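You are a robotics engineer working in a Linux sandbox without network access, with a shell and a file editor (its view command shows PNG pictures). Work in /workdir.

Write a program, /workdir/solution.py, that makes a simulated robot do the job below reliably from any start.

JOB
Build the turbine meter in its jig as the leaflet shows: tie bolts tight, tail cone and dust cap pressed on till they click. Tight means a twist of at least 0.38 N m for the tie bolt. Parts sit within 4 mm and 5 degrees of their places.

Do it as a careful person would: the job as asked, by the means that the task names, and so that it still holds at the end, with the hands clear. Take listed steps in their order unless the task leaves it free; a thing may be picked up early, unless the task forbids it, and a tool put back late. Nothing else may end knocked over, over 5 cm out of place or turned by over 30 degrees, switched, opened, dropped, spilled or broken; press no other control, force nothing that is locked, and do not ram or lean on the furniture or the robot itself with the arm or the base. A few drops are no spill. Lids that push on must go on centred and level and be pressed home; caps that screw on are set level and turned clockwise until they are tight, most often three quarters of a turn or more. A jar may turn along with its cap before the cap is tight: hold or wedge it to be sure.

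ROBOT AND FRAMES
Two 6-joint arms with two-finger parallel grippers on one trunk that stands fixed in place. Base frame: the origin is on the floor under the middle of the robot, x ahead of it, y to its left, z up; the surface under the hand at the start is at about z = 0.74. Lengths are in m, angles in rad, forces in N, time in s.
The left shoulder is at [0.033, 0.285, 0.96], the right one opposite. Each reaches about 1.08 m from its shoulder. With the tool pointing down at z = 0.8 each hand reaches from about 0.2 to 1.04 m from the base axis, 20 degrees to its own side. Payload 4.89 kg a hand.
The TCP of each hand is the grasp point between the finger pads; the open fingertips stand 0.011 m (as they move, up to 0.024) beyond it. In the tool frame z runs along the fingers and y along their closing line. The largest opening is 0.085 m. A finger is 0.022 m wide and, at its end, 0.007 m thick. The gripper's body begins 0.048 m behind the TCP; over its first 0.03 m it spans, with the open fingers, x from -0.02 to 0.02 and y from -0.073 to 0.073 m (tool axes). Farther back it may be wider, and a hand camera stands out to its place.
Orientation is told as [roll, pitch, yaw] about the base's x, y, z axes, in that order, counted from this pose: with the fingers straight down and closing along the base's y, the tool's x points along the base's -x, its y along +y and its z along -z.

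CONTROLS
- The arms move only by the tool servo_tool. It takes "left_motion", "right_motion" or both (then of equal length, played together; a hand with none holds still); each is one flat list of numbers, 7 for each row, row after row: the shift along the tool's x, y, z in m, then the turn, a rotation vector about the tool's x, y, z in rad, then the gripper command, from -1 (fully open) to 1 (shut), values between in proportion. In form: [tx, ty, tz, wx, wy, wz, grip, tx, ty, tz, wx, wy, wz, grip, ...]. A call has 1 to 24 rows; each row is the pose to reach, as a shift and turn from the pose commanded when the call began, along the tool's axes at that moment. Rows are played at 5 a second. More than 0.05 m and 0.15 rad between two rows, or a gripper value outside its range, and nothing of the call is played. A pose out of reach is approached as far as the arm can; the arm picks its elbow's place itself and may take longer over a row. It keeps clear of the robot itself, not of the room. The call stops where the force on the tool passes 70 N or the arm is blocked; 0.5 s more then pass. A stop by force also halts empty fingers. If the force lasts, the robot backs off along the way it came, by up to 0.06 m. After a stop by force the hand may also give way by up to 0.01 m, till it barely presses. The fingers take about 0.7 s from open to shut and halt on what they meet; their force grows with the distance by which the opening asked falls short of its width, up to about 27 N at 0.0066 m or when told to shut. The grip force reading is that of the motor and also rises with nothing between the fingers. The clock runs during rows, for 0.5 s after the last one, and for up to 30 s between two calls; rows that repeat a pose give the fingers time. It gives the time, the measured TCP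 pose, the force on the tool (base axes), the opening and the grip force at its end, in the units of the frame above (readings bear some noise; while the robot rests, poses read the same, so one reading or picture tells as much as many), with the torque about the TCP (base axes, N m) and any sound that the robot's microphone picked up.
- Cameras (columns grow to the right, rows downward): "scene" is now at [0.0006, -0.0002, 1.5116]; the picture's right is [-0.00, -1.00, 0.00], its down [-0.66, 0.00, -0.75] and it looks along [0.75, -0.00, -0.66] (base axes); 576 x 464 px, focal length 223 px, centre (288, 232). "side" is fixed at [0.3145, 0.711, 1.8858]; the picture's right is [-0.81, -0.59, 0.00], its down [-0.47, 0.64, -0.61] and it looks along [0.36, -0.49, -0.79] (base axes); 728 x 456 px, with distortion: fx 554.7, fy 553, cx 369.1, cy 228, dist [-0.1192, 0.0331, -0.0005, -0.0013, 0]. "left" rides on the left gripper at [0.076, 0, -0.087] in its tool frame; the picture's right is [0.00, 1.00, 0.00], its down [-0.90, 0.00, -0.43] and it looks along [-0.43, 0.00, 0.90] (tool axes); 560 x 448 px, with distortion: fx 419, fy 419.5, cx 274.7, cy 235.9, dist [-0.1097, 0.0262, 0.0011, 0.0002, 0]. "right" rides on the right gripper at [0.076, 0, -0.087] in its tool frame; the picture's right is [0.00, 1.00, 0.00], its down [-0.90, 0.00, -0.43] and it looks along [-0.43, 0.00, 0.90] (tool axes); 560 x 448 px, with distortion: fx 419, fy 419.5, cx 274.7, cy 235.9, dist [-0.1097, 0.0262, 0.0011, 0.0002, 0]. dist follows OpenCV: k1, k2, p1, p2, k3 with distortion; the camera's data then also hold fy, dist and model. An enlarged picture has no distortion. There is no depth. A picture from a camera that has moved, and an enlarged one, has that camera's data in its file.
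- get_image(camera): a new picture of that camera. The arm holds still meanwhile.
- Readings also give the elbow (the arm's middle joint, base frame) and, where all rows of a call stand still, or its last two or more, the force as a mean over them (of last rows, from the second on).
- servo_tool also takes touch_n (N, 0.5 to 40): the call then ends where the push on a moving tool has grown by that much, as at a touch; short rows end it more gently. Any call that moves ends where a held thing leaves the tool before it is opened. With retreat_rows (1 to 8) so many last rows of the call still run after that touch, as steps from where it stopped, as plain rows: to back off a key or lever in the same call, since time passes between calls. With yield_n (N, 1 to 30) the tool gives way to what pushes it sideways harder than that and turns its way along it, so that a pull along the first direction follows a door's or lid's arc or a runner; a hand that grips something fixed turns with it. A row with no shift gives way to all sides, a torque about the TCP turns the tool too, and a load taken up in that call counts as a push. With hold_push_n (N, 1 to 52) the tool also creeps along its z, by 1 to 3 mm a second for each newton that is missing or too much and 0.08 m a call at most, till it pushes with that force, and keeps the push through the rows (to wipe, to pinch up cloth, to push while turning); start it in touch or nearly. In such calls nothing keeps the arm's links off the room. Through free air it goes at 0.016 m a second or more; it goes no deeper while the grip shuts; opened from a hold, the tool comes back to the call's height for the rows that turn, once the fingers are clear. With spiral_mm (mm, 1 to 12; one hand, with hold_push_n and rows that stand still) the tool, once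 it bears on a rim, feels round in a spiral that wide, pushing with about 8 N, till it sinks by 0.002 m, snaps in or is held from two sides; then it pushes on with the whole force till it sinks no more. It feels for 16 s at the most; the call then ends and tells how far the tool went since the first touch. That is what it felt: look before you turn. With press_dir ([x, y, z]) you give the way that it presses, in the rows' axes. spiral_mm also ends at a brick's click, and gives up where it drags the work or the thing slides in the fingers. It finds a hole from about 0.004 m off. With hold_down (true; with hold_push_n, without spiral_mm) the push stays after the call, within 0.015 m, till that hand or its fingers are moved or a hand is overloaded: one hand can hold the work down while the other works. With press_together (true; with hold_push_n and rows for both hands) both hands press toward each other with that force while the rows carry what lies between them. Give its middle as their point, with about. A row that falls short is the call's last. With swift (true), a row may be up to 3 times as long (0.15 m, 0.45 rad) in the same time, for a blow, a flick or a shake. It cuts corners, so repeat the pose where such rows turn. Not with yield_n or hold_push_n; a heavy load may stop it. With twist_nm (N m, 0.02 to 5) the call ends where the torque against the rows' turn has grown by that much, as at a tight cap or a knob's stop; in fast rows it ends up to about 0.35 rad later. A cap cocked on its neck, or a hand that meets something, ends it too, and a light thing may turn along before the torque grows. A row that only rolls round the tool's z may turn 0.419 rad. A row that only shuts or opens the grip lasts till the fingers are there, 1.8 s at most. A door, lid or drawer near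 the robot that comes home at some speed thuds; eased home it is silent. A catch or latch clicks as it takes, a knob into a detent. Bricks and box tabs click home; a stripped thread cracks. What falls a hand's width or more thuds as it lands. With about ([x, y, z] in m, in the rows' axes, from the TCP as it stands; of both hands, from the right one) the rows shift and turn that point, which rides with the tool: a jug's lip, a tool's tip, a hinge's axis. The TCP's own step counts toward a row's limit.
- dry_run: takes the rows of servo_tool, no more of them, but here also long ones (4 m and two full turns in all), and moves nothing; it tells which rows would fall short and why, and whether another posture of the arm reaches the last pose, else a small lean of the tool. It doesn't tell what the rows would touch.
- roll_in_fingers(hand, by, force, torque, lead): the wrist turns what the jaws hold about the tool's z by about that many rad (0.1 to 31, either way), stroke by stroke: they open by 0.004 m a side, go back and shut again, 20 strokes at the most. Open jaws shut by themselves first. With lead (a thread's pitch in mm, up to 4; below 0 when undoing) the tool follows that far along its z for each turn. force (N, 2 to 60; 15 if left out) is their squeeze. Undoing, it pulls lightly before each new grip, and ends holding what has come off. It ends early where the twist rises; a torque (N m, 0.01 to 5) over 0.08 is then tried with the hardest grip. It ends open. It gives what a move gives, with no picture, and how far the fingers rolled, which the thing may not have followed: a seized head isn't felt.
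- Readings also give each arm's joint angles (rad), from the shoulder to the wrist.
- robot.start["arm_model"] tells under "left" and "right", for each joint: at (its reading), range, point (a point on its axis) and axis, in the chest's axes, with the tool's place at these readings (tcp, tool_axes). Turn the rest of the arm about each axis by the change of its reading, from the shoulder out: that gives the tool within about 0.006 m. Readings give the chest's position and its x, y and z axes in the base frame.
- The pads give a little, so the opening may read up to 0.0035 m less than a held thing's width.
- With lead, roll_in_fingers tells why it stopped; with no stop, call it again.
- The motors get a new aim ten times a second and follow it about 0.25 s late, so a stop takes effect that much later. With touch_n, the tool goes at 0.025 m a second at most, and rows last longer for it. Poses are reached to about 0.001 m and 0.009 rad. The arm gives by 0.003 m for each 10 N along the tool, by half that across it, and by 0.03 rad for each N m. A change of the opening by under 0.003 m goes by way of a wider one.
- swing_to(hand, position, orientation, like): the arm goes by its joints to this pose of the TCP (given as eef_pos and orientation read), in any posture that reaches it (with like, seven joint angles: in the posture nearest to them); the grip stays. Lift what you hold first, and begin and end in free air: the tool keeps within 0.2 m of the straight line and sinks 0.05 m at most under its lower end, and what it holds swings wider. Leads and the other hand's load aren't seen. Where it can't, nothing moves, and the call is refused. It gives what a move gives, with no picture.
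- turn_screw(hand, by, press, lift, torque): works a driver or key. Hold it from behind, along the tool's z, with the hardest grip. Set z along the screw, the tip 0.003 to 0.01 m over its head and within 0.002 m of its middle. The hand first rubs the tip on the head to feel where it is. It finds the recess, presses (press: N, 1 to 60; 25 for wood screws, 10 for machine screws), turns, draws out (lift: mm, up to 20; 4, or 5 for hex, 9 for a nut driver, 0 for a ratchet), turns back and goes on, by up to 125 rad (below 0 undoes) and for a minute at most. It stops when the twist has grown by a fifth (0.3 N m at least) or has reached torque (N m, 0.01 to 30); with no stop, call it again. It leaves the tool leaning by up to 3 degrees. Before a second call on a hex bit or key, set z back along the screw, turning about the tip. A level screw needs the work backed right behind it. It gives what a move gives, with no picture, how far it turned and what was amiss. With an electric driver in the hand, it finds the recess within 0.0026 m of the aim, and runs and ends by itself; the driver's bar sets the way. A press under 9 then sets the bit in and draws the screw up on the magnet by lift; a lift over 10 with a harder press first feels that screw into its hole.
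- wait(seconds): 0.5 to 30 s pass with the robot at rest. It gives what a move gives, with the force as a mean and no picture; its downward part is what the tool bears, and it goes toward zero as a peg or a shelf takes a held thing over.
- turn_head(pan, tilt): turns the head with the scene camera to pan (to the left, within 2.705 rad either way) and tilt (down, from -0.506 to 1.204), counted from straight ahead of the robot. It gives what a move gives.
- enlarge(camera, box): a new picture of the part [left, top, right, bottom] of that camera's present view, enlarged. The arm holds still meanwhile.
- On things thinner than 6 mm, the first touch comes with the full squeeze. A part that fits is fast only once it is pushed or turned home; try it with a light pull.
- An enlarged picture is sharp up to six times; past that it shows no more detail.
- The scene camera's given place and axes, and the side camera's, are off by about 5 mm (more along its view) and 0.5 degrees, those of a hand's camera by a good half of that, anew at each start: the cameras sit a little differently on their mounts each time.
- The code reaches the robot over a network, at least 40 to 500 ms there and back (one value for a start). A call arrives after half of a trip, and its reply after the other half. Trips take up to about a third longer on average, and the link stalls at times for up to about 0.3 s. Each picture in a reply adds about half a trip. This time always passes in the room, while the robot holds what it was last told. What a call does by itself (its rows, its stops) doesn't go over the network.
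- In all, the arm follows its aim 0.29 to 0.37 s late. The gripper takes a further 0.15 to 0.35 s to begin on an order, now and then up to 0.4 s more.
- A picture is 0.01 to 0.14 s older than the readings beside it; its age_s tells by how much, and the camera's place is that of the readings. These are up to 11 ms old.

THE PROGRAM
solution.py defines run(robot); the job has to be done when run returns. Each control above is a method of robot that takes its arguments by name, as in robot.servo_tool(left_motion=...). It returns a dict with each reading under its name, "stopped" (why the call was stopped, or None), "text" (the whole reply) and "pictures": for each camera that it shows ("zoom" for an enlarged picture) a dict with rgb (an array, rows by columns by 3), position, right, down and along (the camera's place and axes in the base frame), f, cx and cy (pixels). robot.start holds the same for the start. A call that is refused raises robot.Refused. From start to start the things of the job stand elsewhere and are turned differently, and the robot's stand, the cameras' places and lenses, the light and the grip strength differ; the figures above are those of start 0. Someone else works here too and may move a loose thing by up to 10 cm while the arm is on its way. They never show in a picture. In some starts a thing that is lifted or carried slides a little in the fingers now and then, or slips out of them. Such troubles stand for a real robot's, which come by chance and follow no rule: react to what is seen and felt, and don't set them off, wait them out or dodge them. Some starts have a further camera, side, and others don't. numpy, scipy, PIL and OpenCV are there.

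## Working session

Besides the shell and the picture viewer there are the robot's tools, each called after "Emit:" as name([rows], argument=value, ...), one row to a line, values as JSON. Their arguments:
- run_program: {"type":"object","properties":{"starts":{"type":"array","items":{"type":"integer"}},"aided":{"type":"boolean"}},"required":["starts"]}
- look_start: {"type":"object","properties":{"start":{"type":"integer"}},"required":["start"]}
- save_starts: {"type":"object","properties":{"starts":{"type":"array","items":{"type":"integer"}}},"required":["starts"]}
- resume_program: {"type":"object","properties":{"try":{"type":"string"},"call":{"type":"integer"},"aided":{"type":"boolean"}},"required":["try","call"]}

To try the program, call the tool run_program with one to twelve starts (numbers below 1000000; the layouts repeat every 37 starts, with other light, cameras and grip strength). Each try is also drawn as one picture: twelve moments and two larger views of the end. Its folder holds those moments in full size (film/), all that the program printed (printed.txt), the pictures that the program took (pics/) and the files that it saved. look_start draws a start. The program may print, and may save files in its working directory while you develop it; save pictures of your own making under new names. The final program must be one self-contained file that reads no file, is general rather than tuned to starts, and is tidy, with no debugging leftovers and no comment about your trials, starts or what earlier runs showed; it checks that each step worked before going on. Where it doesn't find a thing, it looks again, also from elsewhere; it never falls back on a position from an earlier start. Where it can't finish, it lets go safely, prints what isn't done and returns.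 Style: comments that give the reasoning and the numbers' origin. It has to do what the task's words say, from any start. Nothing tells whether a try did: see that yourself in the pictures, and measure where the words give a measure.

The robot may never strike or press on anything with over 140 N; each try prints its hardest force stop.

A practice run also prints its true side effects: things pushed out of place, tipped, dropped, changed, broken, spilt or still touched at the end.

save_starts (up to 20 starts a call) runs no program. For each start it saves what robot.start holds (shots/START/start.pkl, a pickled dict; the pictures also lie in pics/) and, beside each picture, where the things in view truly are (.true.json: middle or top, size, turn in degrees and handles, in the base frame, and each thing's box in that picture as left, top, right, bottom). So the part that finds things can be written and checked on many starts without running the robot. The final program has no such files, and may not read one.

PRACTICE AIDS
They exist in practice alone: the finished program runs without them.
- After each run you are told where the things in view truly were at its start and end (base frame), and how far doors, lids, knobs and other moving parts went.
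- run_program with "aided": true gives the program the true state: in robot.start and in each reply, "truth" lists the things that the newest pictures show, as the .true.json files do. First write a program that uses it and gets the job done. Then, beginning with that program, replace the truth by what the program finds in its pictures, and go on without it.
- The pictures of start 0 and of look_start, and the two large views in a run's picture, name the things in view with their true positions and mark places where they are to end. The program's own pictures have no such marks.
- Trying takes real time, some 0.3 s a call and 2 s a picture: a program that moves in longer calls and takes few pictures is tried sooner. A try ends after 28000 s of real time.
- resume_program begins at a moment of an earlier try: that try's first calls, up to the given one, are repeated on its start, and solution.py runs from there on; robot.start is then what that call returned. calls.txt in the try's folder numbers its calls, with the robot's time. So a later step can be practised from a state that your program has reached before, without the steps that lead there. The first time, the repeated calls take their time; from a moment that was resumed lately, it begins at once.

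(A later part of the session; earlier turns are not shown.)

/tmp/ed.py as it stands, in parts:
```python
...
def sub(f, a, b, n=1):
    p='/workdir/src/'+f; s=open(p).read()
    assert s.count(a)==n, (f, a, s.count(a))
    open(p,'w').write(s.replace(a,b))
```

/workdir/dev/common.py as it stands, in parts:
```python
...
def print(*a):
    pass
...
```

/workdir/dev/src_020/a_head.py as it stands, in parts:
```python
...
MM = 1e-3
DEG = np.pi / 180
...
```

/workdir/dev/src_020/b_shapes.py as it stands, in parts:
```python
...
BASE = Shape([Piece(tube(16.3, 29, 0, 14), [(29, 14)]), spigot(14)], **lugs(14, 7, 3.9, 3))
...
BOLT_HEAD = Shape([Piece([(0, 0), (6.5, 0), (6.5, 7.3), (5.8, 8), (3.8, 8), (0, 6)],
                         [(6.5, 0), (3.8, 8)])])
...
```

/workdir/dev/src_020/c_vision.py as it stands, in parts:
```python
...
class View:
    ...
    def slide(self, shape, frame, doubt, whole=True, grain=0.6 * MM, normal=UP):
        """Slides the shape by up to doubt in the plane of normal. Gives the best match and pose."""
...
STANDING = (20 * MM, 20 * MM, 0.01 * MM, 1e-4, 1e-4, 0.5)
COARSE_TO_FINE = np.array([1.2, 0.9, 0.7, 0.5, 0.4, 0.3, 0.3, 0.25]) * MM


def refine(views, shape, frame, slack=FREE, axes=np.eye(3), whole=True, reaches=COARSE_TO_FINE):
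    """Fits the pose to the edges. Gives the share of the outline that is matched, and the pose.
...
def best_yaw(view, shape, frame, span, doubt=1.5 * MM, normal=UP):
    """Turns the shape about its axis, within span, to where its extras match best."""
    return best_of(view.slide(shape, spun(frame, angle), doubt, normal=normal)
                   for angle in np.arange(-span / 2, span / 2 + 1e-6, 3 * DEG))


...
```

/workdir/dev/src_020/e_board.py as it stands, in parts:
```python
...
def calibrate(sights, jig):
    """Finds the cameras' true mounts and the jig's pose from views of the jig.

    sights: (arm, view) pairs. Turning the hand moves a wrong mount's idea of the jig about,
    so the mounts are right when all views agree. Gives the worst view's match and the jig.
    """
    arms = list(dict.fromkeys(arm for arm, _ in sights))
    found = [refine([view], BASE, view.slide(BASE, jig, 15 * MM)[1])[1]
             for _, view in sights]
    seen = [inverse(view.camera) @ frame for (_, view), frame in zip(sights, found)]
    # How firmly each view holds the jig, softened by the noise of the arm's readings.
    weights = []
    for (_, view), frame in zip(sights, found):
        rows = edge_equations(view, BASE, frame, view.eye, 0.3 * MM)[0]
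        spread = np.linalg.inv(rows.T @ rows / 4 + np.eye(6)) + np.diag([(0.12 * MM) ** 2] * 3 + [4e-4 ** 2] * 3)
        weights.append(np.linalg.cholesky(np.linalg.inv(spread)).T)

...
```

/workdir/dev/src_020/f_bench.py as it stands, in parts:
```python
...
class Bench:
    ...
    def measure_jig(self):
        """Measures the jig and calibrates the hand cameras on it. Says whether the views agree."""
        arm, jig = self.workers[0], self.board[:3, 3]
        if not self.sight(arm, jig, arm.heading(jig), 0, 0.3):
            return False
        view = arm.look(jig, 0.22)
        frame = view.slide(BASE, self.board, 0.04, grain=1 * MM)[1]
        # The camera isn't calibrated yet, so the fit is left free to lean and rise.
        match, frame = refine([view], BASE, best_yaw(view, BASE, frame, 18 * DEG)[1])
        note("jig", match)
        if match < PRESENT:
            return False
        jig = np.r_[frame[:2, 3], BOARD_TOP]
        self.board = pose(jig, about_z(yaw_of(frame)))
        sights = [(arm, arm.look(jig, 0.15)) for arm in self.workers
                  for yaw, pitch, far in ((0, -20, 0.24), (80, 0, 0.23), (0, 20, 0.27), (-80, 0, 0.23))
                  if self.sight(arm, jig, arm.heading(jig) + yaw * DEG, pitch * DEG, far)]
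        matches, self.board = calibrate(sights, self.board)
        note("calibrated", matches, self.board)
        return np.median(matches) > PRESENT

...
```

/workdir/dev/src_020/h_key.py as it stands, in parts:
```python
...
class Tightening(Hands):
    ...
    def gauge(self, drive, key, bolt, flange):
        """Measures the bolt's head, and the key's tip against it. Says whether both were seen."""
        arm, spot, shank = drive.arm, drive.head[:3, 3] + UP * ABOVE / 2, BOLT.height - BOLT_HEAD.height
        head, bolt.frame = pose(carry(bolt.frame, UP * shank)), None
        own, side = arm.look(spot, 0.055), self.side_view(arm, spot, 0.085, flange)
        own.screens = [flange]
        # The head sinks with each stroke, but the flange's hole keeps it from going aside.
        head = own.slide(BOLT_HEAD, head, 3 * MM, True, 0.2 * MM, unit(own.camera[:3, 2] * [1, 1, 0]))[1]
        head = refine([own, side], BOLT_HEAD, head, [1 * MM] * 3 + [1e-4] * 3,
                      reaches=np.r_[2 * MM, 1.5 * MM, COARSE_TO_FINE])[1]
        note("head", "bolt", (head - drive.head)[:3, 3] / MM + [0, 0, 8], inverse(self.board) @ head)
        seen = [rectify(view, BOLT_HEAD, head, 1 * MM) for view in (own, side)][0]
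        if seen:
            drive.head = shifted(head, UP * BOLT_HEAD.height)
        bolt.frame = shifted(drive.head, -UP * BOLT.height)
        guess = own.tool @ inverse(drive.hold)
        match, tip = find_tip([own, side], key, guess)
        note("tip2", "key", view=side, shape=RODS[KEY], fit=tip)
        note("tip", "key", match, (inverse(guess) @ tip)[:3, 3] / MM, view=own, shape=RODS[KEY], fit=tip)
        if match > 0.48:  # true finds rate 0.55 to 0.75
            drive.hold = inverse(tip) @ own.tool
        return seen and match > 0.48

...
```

View /workdir/pics/m.png

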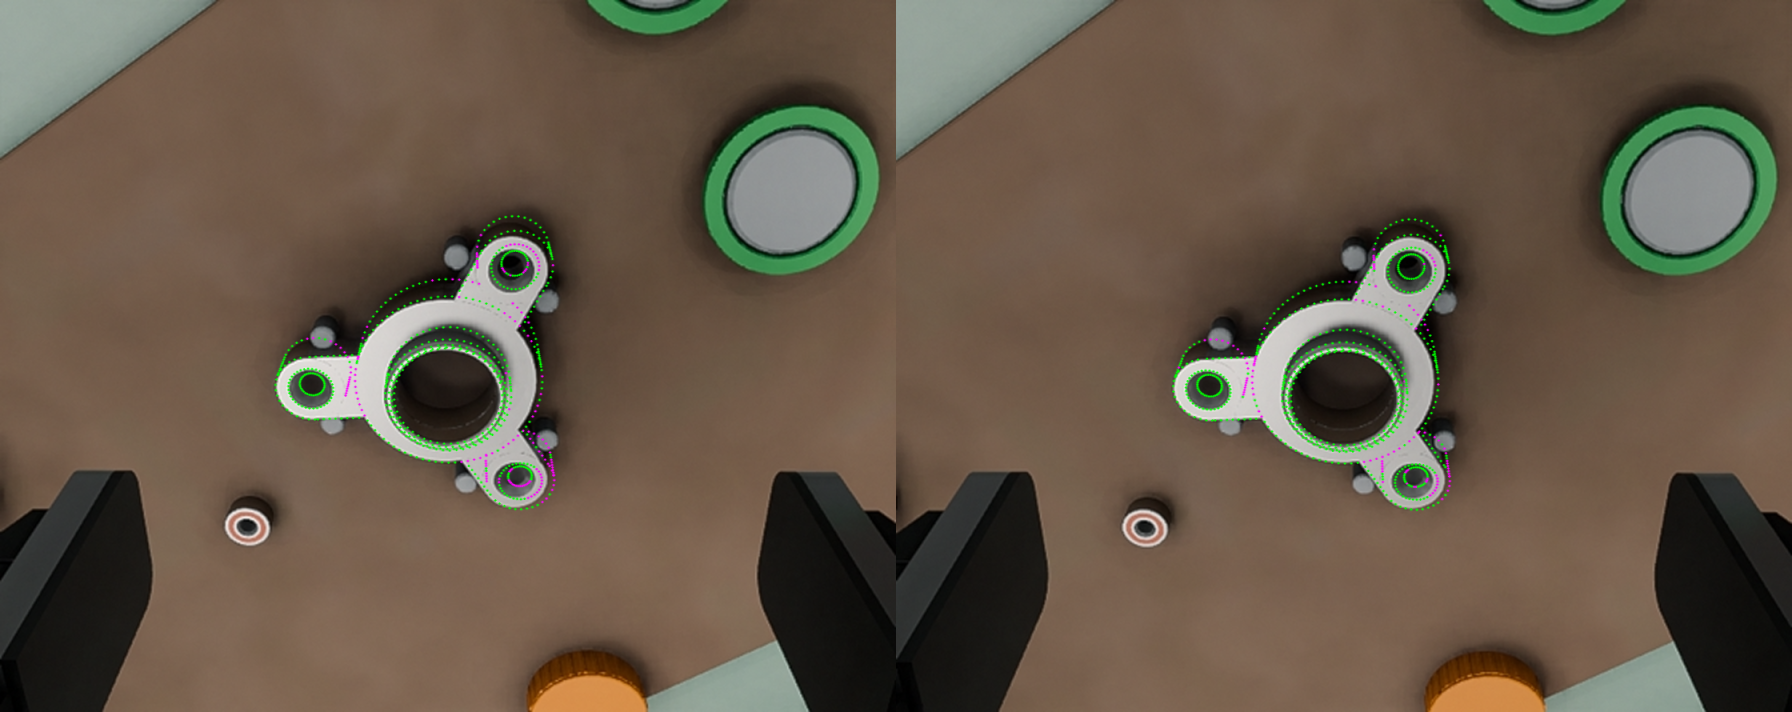

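```bash
cd /tmp; python3 - <<'E'
from ed import sub
sub('c_vision.py','''COARSE_TO_FINE = np.array([1.2, 0.9, 0.7, 0.5, 0.4, 0.3, 0.3, 0.25]) * MM
''','''COARSE_TO_FINE = np.array([1.2, 0.9, 0.7, 0.5, 0.4, 0.3, 0.3, 0.25]) * MM
FROM_AFAR = np.r_[3 * MM, 2.5 * MM, 2 * MM, 1.5 * MM, COARSE_TO_FINE]
''')
sub('e_board.py','''view.slide(BASE, jig, 15 * MM)[1])[1]
''','''view.slide(BASE, jig, 15 * MM)[1], reaches=FROM_AFAR)[1]
''')
sub('f_bench.py','''        match, frame = refine([view], BASE, best_yaw(view, BASE, frame, 18 * DEG)[1])
''','''        frame = best_yaw(view, BASE, frame, 18 * DEG)[1]
        match, frame = refine([view], BASE, frame, reaches=FROM_AFAR)
''')
sub('h_key.py','''        head = refine([own, side], BOLT_HEAD, head, [1 * MM] * 3 + [1e-4] * 3,
                      reaches=np.r_[2 * MM, 1.5 * MM, COARSE_TO_FINE])[1]
''','''        slack = [1 * MM] * 3 + [1e-4] * 3
        head = refine([own, side], BOLT_HEAD, head, slack, reaches=FROM_AFAR[2:])[1]
''')
E
cd /workdir; grep -h -E "calibrated" runs/02*/notes.txt runs/018*/notes.txt | cut -c1-150; grep -n -A14 -B14 "check tie bolt" runs/020_start21/notes.txt | cut -c1-220 | tail -90
```

```text
   51 calibrated [0.73 0.72 0.69 0.73 0.85 0.80 0.70 0.75] (785.0 -94.8 747.9 l0.0 y0)
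   55 calibrated [0.79 0.68 0.65 0.72 0.82 0.80 0.74 0.74] (834.9 5.0 747.9 l0.0 y0)
   52 calibrated [0.78 0.71 0.78 0.73 0.60 0.61 0.59 0.52] (885.0 -95.2 748.5 l0.0 y-0)
   54 calibrated [0.78 0.76 0.74 0.74 0.82 0.79 0.73 0.76] (835.0 -145.1 748.0 l0.0 y-0)
   49 calibrated [0.83 0.75 0.72 0.81 0.84 0.79 0.74 0.78] (785.0 -44.9 748.2 l0.0 y-0)
   53 calibrated [0.84 0.76 0.72 0.75 0.85 0.85 0.80 0.84] (834.9 4.9 748.1 l0.0 y-0)
   50 calibrated [0.60 0.31 0.80 0.42 0.37 0.30 0.32 0.27] (784.4 -45.4 748.9 l0.0 y0)
  109 calibrated [0.86 0.71 0.83 0.84 0.52 0.52 0.57 0.52] (784.7 -45.1 748.2 l0.0 y0)
   54 calibrated [0.87 0.75 0.81 0.83 0.84 0.77 0.79 0.78] (835.2 5.1 748.3 l0.0 y-0)
   31 calibrated [0.89 0.84 0.78 0.82] (594.3 -516.0 748.5 l0.0 y-45)
   55 calibrated [0.81 0.72 0.73 0.72 0.85 0.84 0.76 0.82] (835.0 5.1 748.1 l0.0 y0)
   55 calibrated [0.79 0.64 0.66 0.67 0.80 0.80 0.70 0.78] (785.0 -145.2 748.7 l0.0 y0)
   54 calibrated [0.86 0.79 0.81 0.84 0.82 0.80 0.67 0.78] (785.0 5.0 748.0 l0.0 y-0)
   51 calibrated [0.76 0.73 0.79 0.79 0.78 0.76 0.62 0.75] (884.9 -95.0 748.6 l0.0 y0)
   49 calibrated [0.79 0.70 0.70 0.75 0.80 0.80 0.69 0.75] (785.1 -45.0 747.8 l0.0 y0)
   54 calibrated [0.78 0.76 0.73 0.75 0.82 0.79 0.75 0.75] (834.9 -145.0 748.1 l0.0 y-0)
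   55 calibrated [0.87 0.79 0.83 0.77 0.82 0.81 0.64 0.81] (784.9 -45.0 747.9 l0.0 y0)
   49 calibrated [0.82 0.76 0.78 0.79 0.86 0.81 0.76 0.78] (785.0 -44.9 747.9 l0.0 y0)
   60 calibrated [0.79 0.73 0.71 0.75 0.87 0.82 0.73 0.80] (835.0 -145.0 748.2 l0.0 y-0)
   53 calibrated [0.82 0.77 0.72 0.76 0.86 0.84 0.77 0.84] (834.9 5.0 747.7 l0.0 y-0)
   54 calibrated [0.85 0.79 0.81 0.84 0.83 0.82 0.73 0.79] (784.9 -145.1 747.9 l0.0 y-0)
141-  674 aim [0.59 -0.38 0.23] None
142-  677 push 6 [0.73 -0.54 0.23] [-1.30 -0.10 3.80] 
143-  682 check outlet flange 0.75 [0.28 -0.90 -0.14] 0.14 -0.07 #59
144-  682 STEP set a tie bolt
145-  682 plan tie bolt right 27.00 [0.12 0.48] (883.1 -231.1 903.9 l16.0 y30) (876.4 2.8 916.9 l16.2 y30)
146-  698 locate tie bolt 0.92 (885.1 -230.0 748.2 l0.0 y-0) 0.00 #60
147-  704 down [0.30 -0.07 0.59] None
148-  706 grip 13.20 [-0.20 0.10 0.50] 43.60
149-  715 rectify mark 0.57 [-0.89 0.12 0.00] #62
150-  715 rectify mark 0.81 [0.33 -0.14 0.00] #61
151-  715 hold2 tie bolt #62
152-  715 hold tie bolt 0.64 [-0.18 0.32 -0.58] [-0.07 -0.17 0.56] #61
153-  730 aim [-0.10 0.16 0.33] None
154-  740 push 6 [0.31 0.25 1.14] [0.20 -0.70 0.20] stopped in row 19 (right hand): the force on the tool changed by as much as was asked
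155:  745 check tie bolt 0.81 [0.05 1.74 -0.10] 0.47 0.00 #63
156-  745 STEP set a tie bolt
157-  745 plan tie bolt right 27.00 [0.12 -0.01] (882.8 -275.1 903.9 l16.0 y-0) (812.7 39.4 916.9 l16.3 y60)
158-  752 locate tie bolt 0.93 (884.9 -275.2 748.2 l0.0 y-0) 0.00 #64
159-  759 down [0.61 0.58 0.19] None
160-  761 grip 11.40 [-0.40 -0.70 2.20] 43.30
161-  767 rectify mark 0.50 [-1.47 0.16 0.00] #66
162-  767 rectify mark 0.59 [1.13 -0.56 -0.00] #65
163-  767 hold2 tie bolt #66
164-  767 hold tie bolt 0.77 [-0.95 -1.26 0.12] [0.18 0.15 0.05] #65
165-  783 aim [0.14 -0.53 0.08] None
166-  793 push 6 [0.29 0.53 0.88] [0.00 -0.40 1.10] stopped in row 19 (right hand): the force on the tool changed by as much as was asked
167:  798 check tie bolt 0.75 [-1.52 -0.60 0.07] 0.35 -0.00 #67
168-  798 STEP set a tie bolt
169-  798 plan tie bolt right 27.00 [0.10 0.04] (883.8 -320.1 903.6 l8.0 y-0) (812.7 -33.6 916.6 l8.1 y15)
170-  805 locate tie bolt 0.88 (885.1 -320.3 748.2 l0.0 y-0) 0.00 #68
171-  812 down [-0.49 -0.69 0.29] None
172-  814 grip 10.90 [0.20 0.00 2.20] 44.50
173-  820 rectify mark 0.55 [-1.17 -0.33 0.00] #70
174-  820 rectify mark 0.71 [1.73 -1.16 -0.00] #69
175-  820 hold2 tie bolt #70
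176-  820 hold tie bolt 0.65 [-2.06 -1.71 0.18] [0.18 -0.12 1.01] #69
177-  835 aim [-0.35 -0.24 -0.14] None
178-  845 push 6 [0.01 1.55 0.67] [0.70 1.10 4.70] 
179-  846 push 3 [-0.41 1.93 0.66] [1.50 -0.70 0.30] stopped in row 3 (right hand): the force on the tool changed by as much as was asked
180:  851 check tie bolt 0.94 [-2.75 1.99 0.05] 0.43 0.00 #71
181-  862 examine tie bolt 0.69 (809.9 -29.9 757.5 l0.6 y15) (813.4 -32.3 761.1 l0.4 y15) #72
182-  862 examine2 tie bolt #73
183-  900 examine tie bolt 0.87 (810.1 -31.0 762.4 l0.1 y7) (809.9 -29.9 757.5 l0.6 y15) #74
184-  900 examine2 tie bolt #75
185-  900 plan tie bolt right 27.00 [0.08 0.61] (809.8 -31.4 917.8 l7.9 y52) (812.7 -33.6 916.6 l8.1 y15)
186-  934 locate tie bolt 0.92 (810.1 -31.2 762.4 l0.1 y7) 0.00 #76
187-  940 down [0.11 -0.53 0.67] None
188-  942 grip 12.90 [2.50 -1.50 -0.60] 43.50
189-  947 rectify mark 0.06 [0.36 -0.41 -0.00] #78
190-  947 rectify mark 0.07 [-0.28 -0.62 -0.00] #77
191-  947 hold2 tie bolt #78
192-  947 hold tie bolt 0.44 [41.23 1.25 -39.27] [-0.32 24.14 0.63] #77
193-  947 TROUBLE the tie bolt sits badly in the fingers
194-  983 examine tie bolt 0.17 (736.8 -178.7 883.5 l0.4 y-0) (749.7 -202.7 748.1 l0.0 y0) #79
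```

```bash
cd /workdir; python3 - <<'E'
import re,glob,collections,numpy as np
np.set_printoptions(suppress=True,precision=2,linewidth=170)
D=collections.defaultdict(list)
for f in sorted(glob.glob('runs/02*/notes.txt')+glob.glob('runs/018*/notes.txt')+glob.glob('runs/017*/notes.txt')):
    for l in open(f):
        m=re.match(r'\s*\d+ check (.*?) ([\d.]+) \[(.*?)\] (\S+) (\S+) #(\d+)',l)
        if m:
            o=np.array([float(x) for x in m[3].split()])
            D[m[1]].append((float(m[2]),np.linalg.norm(o),float(m[4]),float(m[5]),f[5:-10],m[6],o))
for k,v in D.items():
    a=np.array([x[:4] for x in v])
    print(k,len(v),'match',np.percentile(a[:,0],[0,5,50]),'off',np.percentile(a[:,1],[50,95,100]),'lean',np.percentile(a[:,2],[50,95,100]))
    for x in v:
        if x[1]>2.3 or x[2]>3.2 or x[0]<0.6 and 'key' not in k and 'bolt' not in k or x[0]<0.45: print('     ',x[4:6],x[0],x[6],x[2],x[3])
E
```

```text
gasket 116 match [0.41 0.95 0.98] off [0.69 1.85 2.49] lean [0.24 0.76 2.37]
      ('017_start11', '56') 0.5 [-1.8   0.4   0.42] 0.83 0.0
      ('017_start11', '61') 0.46 [-0.37 -0.67  0.86] 2.37 0.02
      ('020_start23', '28') 0.99 [-0.9  -0.37  2.29] 0.53 -0.01
      ('020_start59', '123') 0.41 [-0.62 -0.17  0.64] 1.08 0.0
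inlet spool 32 match [0.89 0.91 0.94] off [0.62 1.38 3.13] lean [0.12 0.39 0.43]
      ('020_start15', '27') 0.91 [-2.49  0.06  1.9 ] 0.32 0.0
flow straightener 32 match [0.8  0.82 0.86] off [0.65 1.67 1.87] lean [0.34 0.63 0.7 ]
shaft carrier 32 match [0.74 0.77 0.85] off [0.62 1.16 1.44] lean [0.1  0.17 0.32]
bearing 61 match [0.9  0.92 0.95] off [0.89 2.6  4.21] lean [0.37 0.84 4.52]
      ('020_start15', '55') 0.96 [-2.65 -0.17  2.42] 0.89 -0.0
      ('020_start23', '45') 0.95 [-0.51 -0.14  2.55] 0.5 0.0
      ('020_start23', '63') 0.97 [ 0.39 -1.61 -0.5 ] 4.52 0.19
      ('020_start23', '67') 1.0 [-2.39 -3.45  0.32] 0.47 0.0
      ('020_start23', '71') 0.92 [-0.69 -1.86  2.42] 0.67 0.0
rotor 31 match [0.77 0.82 0.92] off [0.71 1.56 2.02] lean [0.6  1.48 2.09]
tail cone 37 match [0.87 0.9  0.99] off [0.87 2.11 2.8 ] lean [0.31 2.92 2.99]
      ('020_start15', '60') 0.9 [-0.78  0.52  2.6 ] 1.14 0.0
      ('020_start59', '108') 1.0 [ 2.06 -0.45  1.84] 0.39 -0.0
clear housing 27 match [0.77 0.81 0.86] off [0.91 1.8  2.7 ] lean [0.14 0.25 0.27]
      ('020_start15', '66') 0.85 [-1.06  0.99  2.28] 0.09 0.0
pick-up collar 27 match [0.61 0.67 0.74] off [1.05 1.94 2.13] lean [0.65 0.97 1.49]
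outlet flange 27 match [0.66 0.68 0.78] off [0.91 1.27 1.66] lean [0.1  0.24 0.25]
tie bolt 75 match [0.62 0.71 0.89] off [1.06 2.2  3.39] lean [0.34 0.66 1.31]
      ('020_start21', '71') 0.94 [-2.75  1.99  0.05] 0.43 0.0
      ('020_start38', '83') 0.72 [ 2.41  0.3  -0.04] 0.65 -0.0
hex key 111 match [0.67 0.77 0.85] off [1.19 2.77 6.9 ] lean [0.39 1.9  4.49]
      ('017_start11', '209') 0.92 [2.57 1.16 0.01] 1.45 0.45
      ('017_start7', '214') 0.82 [-1.17 -2.48 -0.06] 0.55 0.47
      ('017_start7', '224') 0.78 [-1.28 -2.49 -0.06] 0.59 0.24
      ('017_start7', '264') 0.82 [-0.75 -2.54 -0.05] 0.47 0.07
      ('017_start9', '178') 0.68 [-1.62 -1.71 -0.01] 1.17 1.23
      ('018_start12', '76') 0.82 [0.35 0.25 1.01] 4.49 -9.41
      ('018_start18', '194') 0.94 [-2.83 -0.33  0.01] 1.32 0.69
      ('018_start20', '172') 0.83 [ 0.04  3.48 -0.04] 0.84 2.76
      ('020_start13', '174') 0.67 [-0.69  6.87 -0.05] 1.83 -1.42
      ('020_start15', '95') 0.85 [0.21 0.16 1.04] 3.49 2.2
      ('020_start59', '306') 0.93 [-1.   -2.72 -0.02] 1.04 0.35
dust cap 18 match [0.65 0.73 0.9 ] off [1.68 2.8  6.48] lean [0.71 1.78 1.85]
      ('017_start6', '134') 0.65 [-5.52 -3.32  0.66] 0.31 -0.28
```

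```bash
cd /workdir; grep -B9 -A7 "check gasket 0.41" runs/020_start59/notes.txt | cut -c1-200; echo; grep -B9 -A22 "check gasket 0.50" runs/017_start11/notes.txt | cut -c1-200; for s in 13 17 19 38 40 45 59; do echo "== $s"; grep -E "TROUBLE|gone" runs/020_start$s/notes.txt | cut -c1-120; done
```

```text
  865 check pick-up collar 0.72 [-0.44 0.11 -1.10] 1.49 0.82 #120
  865 STEP fit the gasket
  865 plan gasket right 64.00 [0.05 0.10] (786.6 54.8 778.1 l0.0 y30) (785.5 -144.5 888.8 l0.0 y15)
  872 locate gasket 0.98 (787.2 55.0 758.0 l0.1 y0) 0.00 #121
  880 down [0.07 0.61 0.20] None
  882 grip 50.30 [-0.70 0.50 0.50] 25.30
  888 hold gasket 0.90 [0.09 -0.16 -0.03] [-1.11 0.04 -0.00] #122
  895 aim [0.55 -0.32 0.08] None
  898 push 6 [0.04 0.53 4.48] [-0.60 -0.10 0.80] stopped in row 10 (right hand): the force on the tool changed by as much as was asked
  903 check gasket 0.41 [-0.62 -0.17 0.64] 1.08 0.00 #123
  914 examine gasket 0.92 (784.6 -144.1 873.7 l11.9 y120) (785.5 -144.5 868.7 l0.0 y-15) #124
  914 examine2 gasket #125
  914 plan gasket right 64.00 [0.07 0.06] (788.6 -143.1 893.4 l11.9 y15) (785.5 -144.5 888.8 l0.0 y15)
  940 locate gasket 1.00 (784.7 -144.0 873.7 l12.3 y119) 0.00 #126
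  947 down [0.41 0.45 -0.22] None
  949 grip 49.90 [-0.80 0.70 -0.30] 25.60
  954 hold gasket 0.92 [-0.33 -0.21 0.58] [-0.29 -1.13 -0.15] #127

  631 check pick-up collar 0.78 [-1.70 0.12 -0.52] 0.95 0.25 #53
  631 STEP fit the gasket
  631 plan gasket right 64.00 [0.05 0.10] (786.6 55.1 776.9 l0.0 y30) (785.4 -145.6 887.6 l0.0 y15)
  638 locate gasket 0.99 (786.8 54.7 756.8 l0.4 y0) 0.00 #54
  644 down [0.75 -0.48 -0.67] None
  647 grip 50.00 [-0.50 0.60 -0.20] 36.20
  652 hold gasket 0.93 [-0.64 -0.19 -0.39] [1.30 -0.31 0.23] #55
  659 aim [0.55 0.07 0.83] None
  661 push 6 [0.45 1.07 7.13] [-0.70 -1.40 0.60] stopped in row 8 (right hand): the force on the tool changed by as much as was asked
  666 check gasket 0.50 [-1.80 0.40 0.42] 0.83 0.00 #56
  678 examine gasket 0.86 (785.3 -144.4 873.6 l15.7 y120) (785.4 -145.6 867.5 l0.0 y-15) #57
  678 examine2 gasket #58
  678 plan gasket right 64.00 [0.08 0.06] (790.1 -142.6 893.2 l7.7 y15) (785.0 -145.7 887.8 l8.0 y15)
  706 locate gasket 1.00 (785.4 -144.6 873.6 l16.1 y120) 0.00 #59
  714 down [-0.78 0.06 -0.67] None
  717 grip 50.00 [-0.10 -0.40 -0.10] 37.00
  721 hold gasket 0.95 [0.28 -0.12 0.02] [0.70 -0.85 -2.25] #60
  728 aim [-0.10 0.19 0.15] None
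  731 push 6 [0.80 0.79 4.55] [-0.20 0.90 1.20] stopped in row 11 (right hand): the force on the tool changed by as much as was asked
  736 check gasket 0.46 [-0.37 -0.67 0.86] 2.37 0.02 #61
  747 examine gasket 0.95 (785.1 -145.0 872.5 l12.1 y112) (785.4 -145.6 867.5 l0.0 y120) #62
  747 examine2 gasket #63
  747 plan gasket right 64.00 [0.06 -0.08] (789.2 -143.8 892.2 l12.1 y7) (785.4 -145.6 887.6 l0.0 y15)
  775 locate gasket 1.00 (785.1 -145.1 872.5 l12.1 y111) 0.00 #64
  784 down [0.07 -0.27 -0.74] None
  786 grip 49.60 [0.20 -0.10 -0.20] 36.70
  791 hold gasket 0.93 [-0.05 -0.09 0.28] [-0.20 -0.69 -0.06] #65
  796 aim [-0.29 -0.15 -0.32] None
  799 push 6 [0.58 -1.01 8.68] [-0.10 0.80 1.80] stopped in row 7 (right hand): the force on the tool changed by as much as was asked
  802 hold gasket 0.91 [-0.02 0.01 0.03] [-0.01 0.19 -0.00] #66
  809 aim [0.09 0.10 -1.05] None
  811 push 6 [0.49 1.47 8.35] [-0.80 -0.20 0.20] stopped in row 7 (right hand): the force on the tool changed by as much as was asked
== 13
== 17
  423 TROUBLE the bearing slipped out of the fingers
== 19
  373 TROUBLE no grasp suits the bearing
  446 TROUBLE the bearing slipped out of the fingers
  582 TROUBLE the clear housing is not where it was seen
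  939 TROUBLE the right arm was stopped on its way: stopped in row 14 (right hand): the held thing left the tool
 1010 TROUBLE no grasp suits the hex key
 2583 TROUBLE the right arm was stopped on its way: stopped in row 10 (right hand): the arm was blocked
== 38
  169 TROUBLE the left arm was stopped on its way: stopped in row 10 (left hand): the held thing left the tool
  355 TROUBLE the shaft carrier is not where it was seen
 1068 TROUBLE the right arm was stopped on its way: stopped in row 14 (right hand): the held thing left the tool
 1087 TROUBLE no grasp suits the hex key
 3077 TROUBLE the right arm was stopped on its way: stopped in row 24 (right hand): the arm was blocked
== 40
   94 TROUBLE the right arm was stopped on its way: stopped in row 9 (right hand): the held thing left the tool
 1441 TROUBLE the hex key sits badly in the fingers
 2291 TROUBLE the looks at the hex key don't agree
 2406 TROUBLE the looks at the hex key don't agree
== 45
== 59
  441 TROUBLE the looks at the tail cone don't agree
  483 TROUBLE the looks at the tail cone don't agree
  522 TROUBLE the looks at the tail cone don't agree
  561 TROUBLE the looks at the tail cone don't agree
  602 TROUBLE the looks at the tail cone don't agree
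 1004 TROUBLE the outlet flange slipped out of the fingers
 1389 TROUBLE the hex key slipped out of the fingers
 2985 TROUBLE the right arm was stopped on its way: stopped in row 14 (right hand): the held thing left the tool
 3226 TROUBLE the dust cap doesn't go home
 3272 TROUBLE no grasp suits the dust cap
 3396 TROUBLE the dust cap sits badly in the fingers
```

```bash
cd /workdir; grep -B9 -A12 "was blocked" runs/020_start19/notes.txt | cut -c1-190; echo;  grep -B6 -A10 "was blocked" runs/020_start38/notes.txt | cut -c1-190; echo; grep -l "was blocked" runs/*/notes.txt; cat runs/020_start19/printed.txt | tail -5
```

```text
 2550 hold dust cap 0.90 [-0.82 0.04 0.53] [-0.34 -0.34 1.10] #222
 2553 aim [-0.23 -0.32 -0.82] None
 2557 push 6 [0.47 -0.22 -0.52] [-0.20 -0.10 1.80] 
 2560 push 20 [0.95 0.18 -2.21] [-1.30 -0.70 17.50] heard: snap
 2564 check dust cap 0.91 [-0.18 -0.08 -1.45] 0.82 0.00 #223
 2564 STEP put the hex key back
 2564 plan hex key right 20.80 [0.11 1.78] (830.9 -343.2 829.6 l60.0 y75) (893.3 -382.1 779.7 l30.0 y-90)
 2572 locate hex key 0.69 (835.3 -324.9 748.3 l0.0 y174) 0.00 #224
 2572 plan hex key right 20.80 [0.12 -1.12] (833.3 -343.3 829.8 l60.0 y-96) (893.3 -382.1 779.7 l30.0 y90)
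 2583 TROUBLE the right arm was stopped on its way: stopped in row 10 (right hand): the arm was blocked
 2583 plan hex key right 20.80 [0.12 -1.12] (833.3 -343.3 829.8 l60.0 y-96) (893.3 -382.1 779.7 l30.0 y90)
 2586 locate hex key 0.94 (835.1 -324.8 748.3 l0.0 y166) 0.00 #225
 2586 plan hex key right 20.80 [0.12 1.79] (830.6 -342.7 829.8 l60.0 y76) (893.3 -382.1 779.7 l30.0 y-90)
 2597 locate hex key 0.74 (835.2 -325.0 748.4 l0.0 y165) 0.00 #226
 2605 down [0.47 -0.10 -0.09] None
 2607 grip 7.40 [0.70 0.60 -0.30] 20.50
 2617 rectify mark 0.83 [-2.10 -1.15 0.00] #228
 2617 rectify mark 0.72 [0.13 0.21 -0.00] #227
 2617 hold2 hex key #228
 2617 hold hex key 0.44 [-0.11 -1.85 -2.81] [0.54 1.68 -1.04] #227
 2625 aim [0.09 -0.47 0.11] None
 2627 push 6 [-0.26 -0.02 0.14] [-1.00 -0.40 4.30] stops so far: 1

 3057 aim [0.34 -0.71 0.89] None
 3060 push 6 [-0.06 0.39 1.00] [2.30 1.00 1.10] stopped in row 13 (right hand): the force on the tool changed by as much as was asked
 3064 push 20 [1.23 0.44 -1.11] [-0.70 -1.30 18.10] heard: snap
 3069 check dust cap 0.89 [1.31 0.79 -1.23] 0.60 0.00 #256
 3069 STEP put the hex key back
 3069 plan hex key right 20.80 [0.08 -1.07] (886.1 -293.6 829.8 l60.0 y-90) (943.9 -332.0 779.8 l30.0 y90)
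 3077 TROUBLE the right arm was stopped on its way: stopped in row 24 (right hand): the arm was blocked
 3077 plan hex key right 20.80 [0.08 -1.07] (886.1 -293.6 829.8 l60.0 y-90) (943.9 -332.0 779.8 l30.0 y90)
 3080 locate hex key 0.98 (885.0 -275.5 748.3 l0.0 y-179) 0.00 #257
 3087 down [0.06 -0.23 -0.17] None
 3088 grip 7.70 [-0.30 0.40 0.10] 34.60
 3099 rectify mark 0.89 [-1.52 0.31 0.00] #259
 3099 rectify mark 0.96 [0.14 0.40 0.00] #258
 3099 hold2 hex key #259
 3099 hold hex key 0.77 [0.54 -0.39 0.25] [-0.06 0.23 0.56] #258
 3106 aim [-0.04 -0.19 -0.28] None
 3108 push 6 [0.29 0.21 -0.18] [-1.00 -0.30 3.20] hardest press of base, trunk or arm so far: 46 N | stops so far: 1

runs/020_start19/notes.txt
runs/020_start23/notes.txt
runs/020_start38/notes.txt
done 2636
```

```bash
cd /workdir; awk '$1>=395 && $1<=490' runs/020_start59/notes.txt | cut -c1-170; echo ...; awk '$1>=595 && $1<=700' runs/020_start59/notes.txt | cut -c1-170; echo; awk '$1>=2960' runs/020_start59/notes.txt | cut -c1-190
```

```text
  399 locate bearing 1.00 (629.4 -152.7 740.7 l0.0 y0) 0.02 #38
  406 down [0.08 0.51 0.46] None
  407 grip 16.00 [0.00 0.10 0.30] 25.80
  413 hold bearing 0.95 [-1.00 -0.20 0.36] [-0.25 -0.85 -0.09] #39
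  417 aim [-0.22 0.13 -2.06] None
  421 push 6 [0.68 -0.37 -0.56] [-0.30 -0.10 0.50] stopped in row 16 (right hand): the force on the tool changed by as much as was asked
  426 check bearing 0.95 [0.47 -0.20 0.21] 0.72 0.00 #40
  426 STEP fit the tail cone
  426 plan tail cone right 30.00 [0.08 0.04] (634.6 -459.7 767.4 l0.0 y-15) (784.1 -145.0 883.4 l0.0 y15)
  432 locate tail cone 0.71 (633.2 -460.0 741.5 l5.9 y0) 0.00 #41
  432 plan tail cone right 30.00 [0.07 0.03] (630.9 -458.5 768.1 l5.9 y-15) (784.1 -145.0 883.4 l0.0 y15)
  436 locate tail cone 0.71 (633.9 -459.7 742.3 l11.9 y0) 0.00 #42
  436 plan tail cone right 30.00 [0.06 0.03] (628.9 -457.3 768.5 l11.9 y-15) (784.1 -145.0 883.4 l0.0 y15)
  438 locate tail cone 0.66 (634.2 -460.1 743.3 l19.2 y0) 0.00 #43
  438 plan tail cone right 30.00 [0.06 0.04] (625.9 -456.8 769.0 l19.2 y-15) (784.1 -145.0 883.9 l0.0 y15)
  441 locate tail cone 0.56 (637.7 -460.9 743.1 l17.9 y-1) 0.00 #44
  441 TROUBLE the looks at the tail cone don't agree
  456 survey tail cone 0.41 (635.3 -460.3 740.7 l0.0 y0)
  456 plan tail cone right 30.00 [0.08 0.04] (635.3 -460.3 767.4 l0.0 y-15) (784.1 -145.0 883.4 l0.0 y15)
  472 locate tail cone 0.69 (633.6 -460.0 741.3 l4.7 y0) 0.00 #53
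  472 plan tail cone right 30.00 [0.07 0.03] (631.8 -458.7 768.0 l4.7 y-15) (784.1 -145.0 883.4 l0.0 y15)
  475 locate tail cone 0.70 (633.9 -460.1 742.1 l10.7 y0) 0.00 #54
  475 plan tail cone right 30.00 [0.06 0.03] (629.5 -457.8 768.5 l10.7 y-15) (784.1 -145.0 883.4 l0.0 y15)
  478 locate tail cone 0.75 (633.6 -460.2 742.7 l15.1 y0) 0.00 #55
  478 plan tail cone right 30.00 [0.06 -0.24] (627.6 -456.5 768.6 l15.1 y-30) (784.1 -145.0 883.4 l0.0 y15)
  483 locate tail cone 0.66 (633.3 -459.8 743.4 l20.3 y-0) 0.00 #56
  483 TROUBLE the looks at the tail cone don't agree
...
  597 locate tail cone 0.71 (634.3 -460.1 743.4 l19.8 y0) 0.00 #91
  597 plan tail cone right 30.00 [0.06 0.03] (625.8 -456.3 769.2 l19.8 y-15) (784.1 -145.0 884.1 l0.0 y15)
  602 locate tail cone 0.67 (633.2 -459.8 743.9 l24.3 y0) 0.00 #92
  602 TROUBLE the looks at the tail cone don't agree
  616 survey tail cone 0.41 (634.8 -459.7 740.7 l0.0 y0)
  616 plan tail cone right 30.00 [0.08 0.04] (634.8 -459.7 767.4 l0.0 y-15) (784.1 -145.0 883.4 l0.0 y15)
  632 locate tail cone 0.71 (633.2 -459.9 741.4 l5.0 y0) 0.00 #101
  632 plan tail cone right 30.00 [0.07 0.03] (631.3 -458.4 768.0 l5.0 y-15) (784.1 -145.0 883.4 l0.0 y15)
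  635 locate tail cone 0.73 (633.6 -460.1 742.1 l10.7 y0) 0.00 #102
  635 plan tail cone right 30.00 [0.07 0.02] (629.4 -457.4 768.5 l10.7 y-15) (784.1 -145.0 883.5 l0.0 y15)
  638 locate tail cone 0.76 (633.8 -460.2 742.9 l15.9 y0) 0.00 #103
  638 plan tail cone right 30.00 [0.06 -0.25] (627.8 -455.9 768.6 l15.9 y-30) (784.1 -145.0 883.5 l0.0 y15)
  644 locate tail cone 0.63 (633.6 -460.1 743.3 l19.7 y-0) 0.00 #104
  650 down [0.17 0.68 0.56] None
  652 grip 14.90 [-0.50 0.40 -0.20] 25.90
  658 hold tail cone 0.89 [-10.69 -0.37 4.15] [-0.14 -32.28 -0.18] #105
  663 hold tail cone 0.86 [1.15 1.05 -0.07] [-0.12 1.39 -1.40] #106
  670 aim [-0.21 0.29 0.62] None
  672 push 6 [0.19 -0.31 10.22] [0.30 -0.30 0.70] stopped in row 4 (right hand): the force on the tool changed by as much as was asked
  675 hold tail cone 1.00 [-1.01 -0.73 0.26] [-0.01 -0.62 -0.04] #107
  679 aim [0.22 -0.15 -0.01] None
  681 push 6 [0.46 0.18 10.49] [0.00 -0.20 2.70] stopped in row 5 (right hand): the force on the tool changed by as much as was asked
  688 spiral 2.97 [-0.10 -0.60 1.10] the right tool went since the first touch: [-0.0031, 0.0029, -0.0074] | stopped in row 2 (right hand): it sank and bears again, or is
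  692 push 20 [2.15 -1.43 -0.90] [-0.50 1.10 2.90] stopped in row 17 (right hand): the force on the tool changed by as much as was asked
  698 push 35 [2.42 -1.47 -0.96] [-1.60 0.10 7.00] heard: snap | stopped in row 20 (right hand): the force on the tool changed by as much as was asked

 2962 check hex key 0.87 [-0.71 -0.01 -0.05] 0.18 -0.31 #262
 2962 STEP fit the dust cap
 2962 plan dust cap right 59.80 [0.12 -0.11] (784.5 -527.9 770.4 l13.5 y-30) (784.7 -143.5 922.7 l0.0 y15)
 2969 locate dust cap 0.87 (785.0 -523.5 745.4 l11.9 y0) 0.00 #263
 2977 down [0.49 0.24 0.05] None
 2979 grip 45.10 [0.90 -0.60 -0.20] 25.40
 2985 TROUBLE the right arm was stopped on its way: stopped in row 14 (right hand): the held thing left the tool
 3004 examine dust cap 0.11 (779.4 -201.1 771.3 l54.7 y-120) (784.9 -220.9 748.7 l0.0 y0) #264
 3004 examine2 dust cap #265
 3035 survey dust cap 0.54 (824.7 -350.8 748.7 l0.0 y0)
 3035 plan dust cap right 59.80 [0.12 -0.70] (824.7 -350.8 773.0 l0.0 y-45) (784.7 -143.5 922.0 l0.0 y15)
 3050 locate dust cap 0.87 (824.3 -350.9 748.7 l0.0 y0) 0.00 #274
 3058 down [0.43 0.13 0.34] None
 3060 grip 45.80 [0.30 0.10 0.20] 25.70
 3067 hold dust cap 0.88 [-0.65 -0.12 0.20] [-0.65 -0.04 0.02] #275
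 3074 aim [-0.45 -0.97 -0.40] None
 3076 push 6 [0.26 -0.82 10.40] [-0.50 -1.80 1.00] stopped in row 6 (right hand): the force on the tool changed by as much as was asked
 3079 hold dust cap 0.88 [-0.21 -0.03 0.22] [-0.02 -0.20 0.00] #276
 3086 aim [0.37 -0.64 -0.71] None
 3089 push 6 [0.88 -0.39 10.29] [-0.70 0.80 1.30] stopped in row 7 (right hand): the force on the tool changed by as much as was asked
 3106 spiral 9.59 [1.10 2.60 7.20] the right tool went since the first touch: [0.0005, -0.0028, -0.0002]
 3110 hold dust cap 0.87 [-0.06 -0.01 -0.21] [0.14 -0.43 0.04] #277
 3115 aim [0.27 -0.13 -0.81] None
 3118 push 6 [0.37 0.27 10.09] [0.50 1.70 1.50] stopped in row 6 (right hand): the force on the tool changed by as much as was asked
 3135 spiral 9.79 [0.80 2.40 6.70] the right tool went since the first touch: [-0.0001, -0.0032, -0.0001]
 3139 hold dust cap 0.88 [0.16 0.03 -0.41] [-0.08 -0.17 -0.02] #278
 3144 aim [-0.20 0.22 1.00] None
 3147 push 6 [0.19 -0.33 10.50] [-0.10 0.00 2.30] stopped in row 7 (right hand): the force on the tool changed by as much as was asked
 3164 spiral 10.00 [2.00 -1.80 7.40] the right tool went since the first touch: [-0.002, -0.0005, -0.0002]
 3168 hold dust cap 0.88 [-0.16 -0.03 -0.15] [0.06 -0.70 0.04] #279
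 3176 aim [0.74 -0.30 0.54] None
 3178 push 6 [0.46 -0.19 10.44] [-0.20 0.10 1.80] stopped in row 7 (right hand): the force on the tool changed by as much as was asked
 3195 spiral 9.95 [0.90 -2.10 7.80] the right tool went since the first touch: [-0.0023, -0.0004, -0.0002]
 3199 hold dust cap 0.88 [-0.02 0.00 -0.22] [0.06 -0.47 0.05] #280
 3205 aim [0.04 0.46 -0.44] None
 3207 push 6 [0.24 0.06 10.16] [-0.10 -0.50 1.20] stopped in row 6 (right hand): the force on the tool changed by as much as was asked
 3224 spiral 10.36 [1.20 2.30 7.40] the right tool went since the first touch: [0.0003, -0.0029, 0.0]
 3226 TROUBLE the dust cap doesn't go home
 3255 examine dust cap 0.71 (818.7 -259.5 762.7 l0.7 y-121) (820.2 -260.5 748.7 l0.0 y0) #281
 3255 examine2 dust cap #282
 3272 examine dust cap 0.73 (818.7 -259.6 762.6 l0.7 y172) (818.7 -259.5 762.7 l0.7 y-121) #283
 3272 examine2 dust cap #284
 3272 TROUBLE no grasp suits the dust cap
 3272 plan dust cap right 51.80 [0.09 -2.15] (809.9 -273.4 771.4 l60.0 y-123) (830.9 -249.3 787.8 l30.4 y-127)
 3314 locate dust cap 0.62 (818.1 -260.7 762.6 l1.0 y172) 0.00 #285
 3322 down [0.23 1.01 -0.55] None
 3324 grip 44.60 [0.10 0.00 2.60] 25.50
 3332 hold dust cap 0.81 [0.20 -0.21 1.41] [-0.03 -2.47 -0.61] #286
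 3339 aim [-0.48 -0.37 0.23] None
 3341 push 6 [-1.33 1.06 0.17] [-1.20 1.30 4.30] 
 3346 check dust cap 0.74 [-1.72 1.15 -0.57] 1.77 -0.52 #287
 3346 plan dust cap right 59.80 [0.10 0.93] (811.8 -267.5 787.9 l30.0 y51) (792.9 -157.7 915.4 l60.0 y-60)
 3358 locate dust cap 0.79 (822.7 -254.0 771.6 l89.1 y172) 0.00 #288
 3367 down [-0.62 -0.32 0.38] None
 3369 grip 45.00 [-0.10 -0.10 0.80] 25.50
 3378 hold dust cap 0.81 [-4.94 -0.11 2.26] [-0.04 12.81 0.47] #289
 3381 hold dust cap 0.83 [0.08 -0.17 -1.29] [0.07 -12.64 0.54] #290
 3384 hold dust cap 0.79 [-0.23 -0.06 0.46] [-0.02 0.22 -1.01] #291
 3390 aim [0.37 0.03 0.68] None
 3392 push 6 [0.24 0.12 8.88] [-0.20 -0.10 -0.50] stopped in row 6 (right hand): the force on the tool changed by as much as was asked
 3396 hold dust cap 0.80 [-0.21 0.06 -1.15] [0.04 -7.17 0.43] #292
 3396 TROUBLE the dust cap sits badly in the fingers
 3425 examine dust cap 0.56 (692.3 -387.8 748.7 l3.5 y154) (700.4 -399.2 748.7 l0.0 y0) #293
 3425 examine2 dust cap #294
 3440 examine dust cap 0.60 (692.3 -387.3 748.9 l0.6 y-8) (692.3 -387.8 748.7 l3.5 y154) #295
 3440 examine2 dust cap #296
 3440 plan dust cap right 59.80 [0.09 0.02] (692.4 -387.5 773.2 l0.6 y-8) (784.7 -143.5 922.0 l0.0 y15)
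 3453 locate dust cap 0.93 (692.3 -387.6 748.9 l0.9 y-8) 0.00 #297
 3460 down [-0.52 -0.92 0.02] None
 3463 grip 45.30 [-0.50 0.00 0.20] 25.90
 3469 hold dust cap 0.85 [-0.91 -0.27 0.66] [0.30 -0.91 0.12] #298
 3474 aim [0.41 0.18 0.03] None
 3477 push 6 [1.41 -1.32 8.23] [0.00 0.00 0.60] stopped in row 8 (right hand): the force on the tool changed by as much as was asked
 3480 hold dust cap 0.85 [-0.10 -0.01 0.12] [-0.01 -0.24 -0.01] #299
 3487 aim [0.47 0.93 -0.30] None
 3489 push 6 [0.61 1.09 10.01] [-1.00 -0.70 1.90] stopped in row 7 (right hand): the force on the tool changed by as much as was asked
 3496 spiral -1.00 [-1.60 -0.20 2.40] the right tool went since the first touch: [0.0017, -0.0014, -0.0105] | stopped in row 2 (right hand): it sank and bears again, or is held from two side
 3499 push 20 [1.62 -0.23 -3.29] [0.60 -3.20 17.50] heard: snap
 3505 check dust cap 0.87 [0.72 -0.85 -1.31] 1.85 -0.01 #300
 3505 STEP put the hex key back
 3505 plan hex key right 20.80 [0.07 0.13] (816.4 -425.1 830.1 l60.0 y-0) (894.5 -482.0 780.1 l30.0 y-90)
 3511 locate hex key 0.93 (834.7 -425.4 748.7 l0.0 y90) 0.00 #301
 3520 down [0.66 0.28 -0.10] None
 3521 grip 7.70 [-1.00 -0.70 0.50] 26.10
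 3533 rectify mark 0.85 [1.69 0.26 0.00] #303
 3533 rectify mark 0.73 [-0.69 0.45 -0.00] #302
 3533 hold2 hex key #303
 3533 hold hex key 0.35 [-4.28 -2.65 -21.93] [1.25 18.98 -2.50] #302
 3538 rectify mark 0.85 [1.79 0.39 0.00] #305
 3538 rectify mark 0.75 [-0.64 0.43 -0.00] #304
 3538 hold2 hex key #305
 3538 hold hex key 0.59 [-0.28 0.31 0.18] [-0.36 -0.18 0.09] #304
 3544 aim [-0.01 -0.13 -0.06] None
 3546 push 6 [-0.54 -1.11 -0.58] [-1.90 -0.80 3.30] 
 3552 check hex key 0.93 [-1.00 -2.72 -0.02] 1.04 0.35 #306
```

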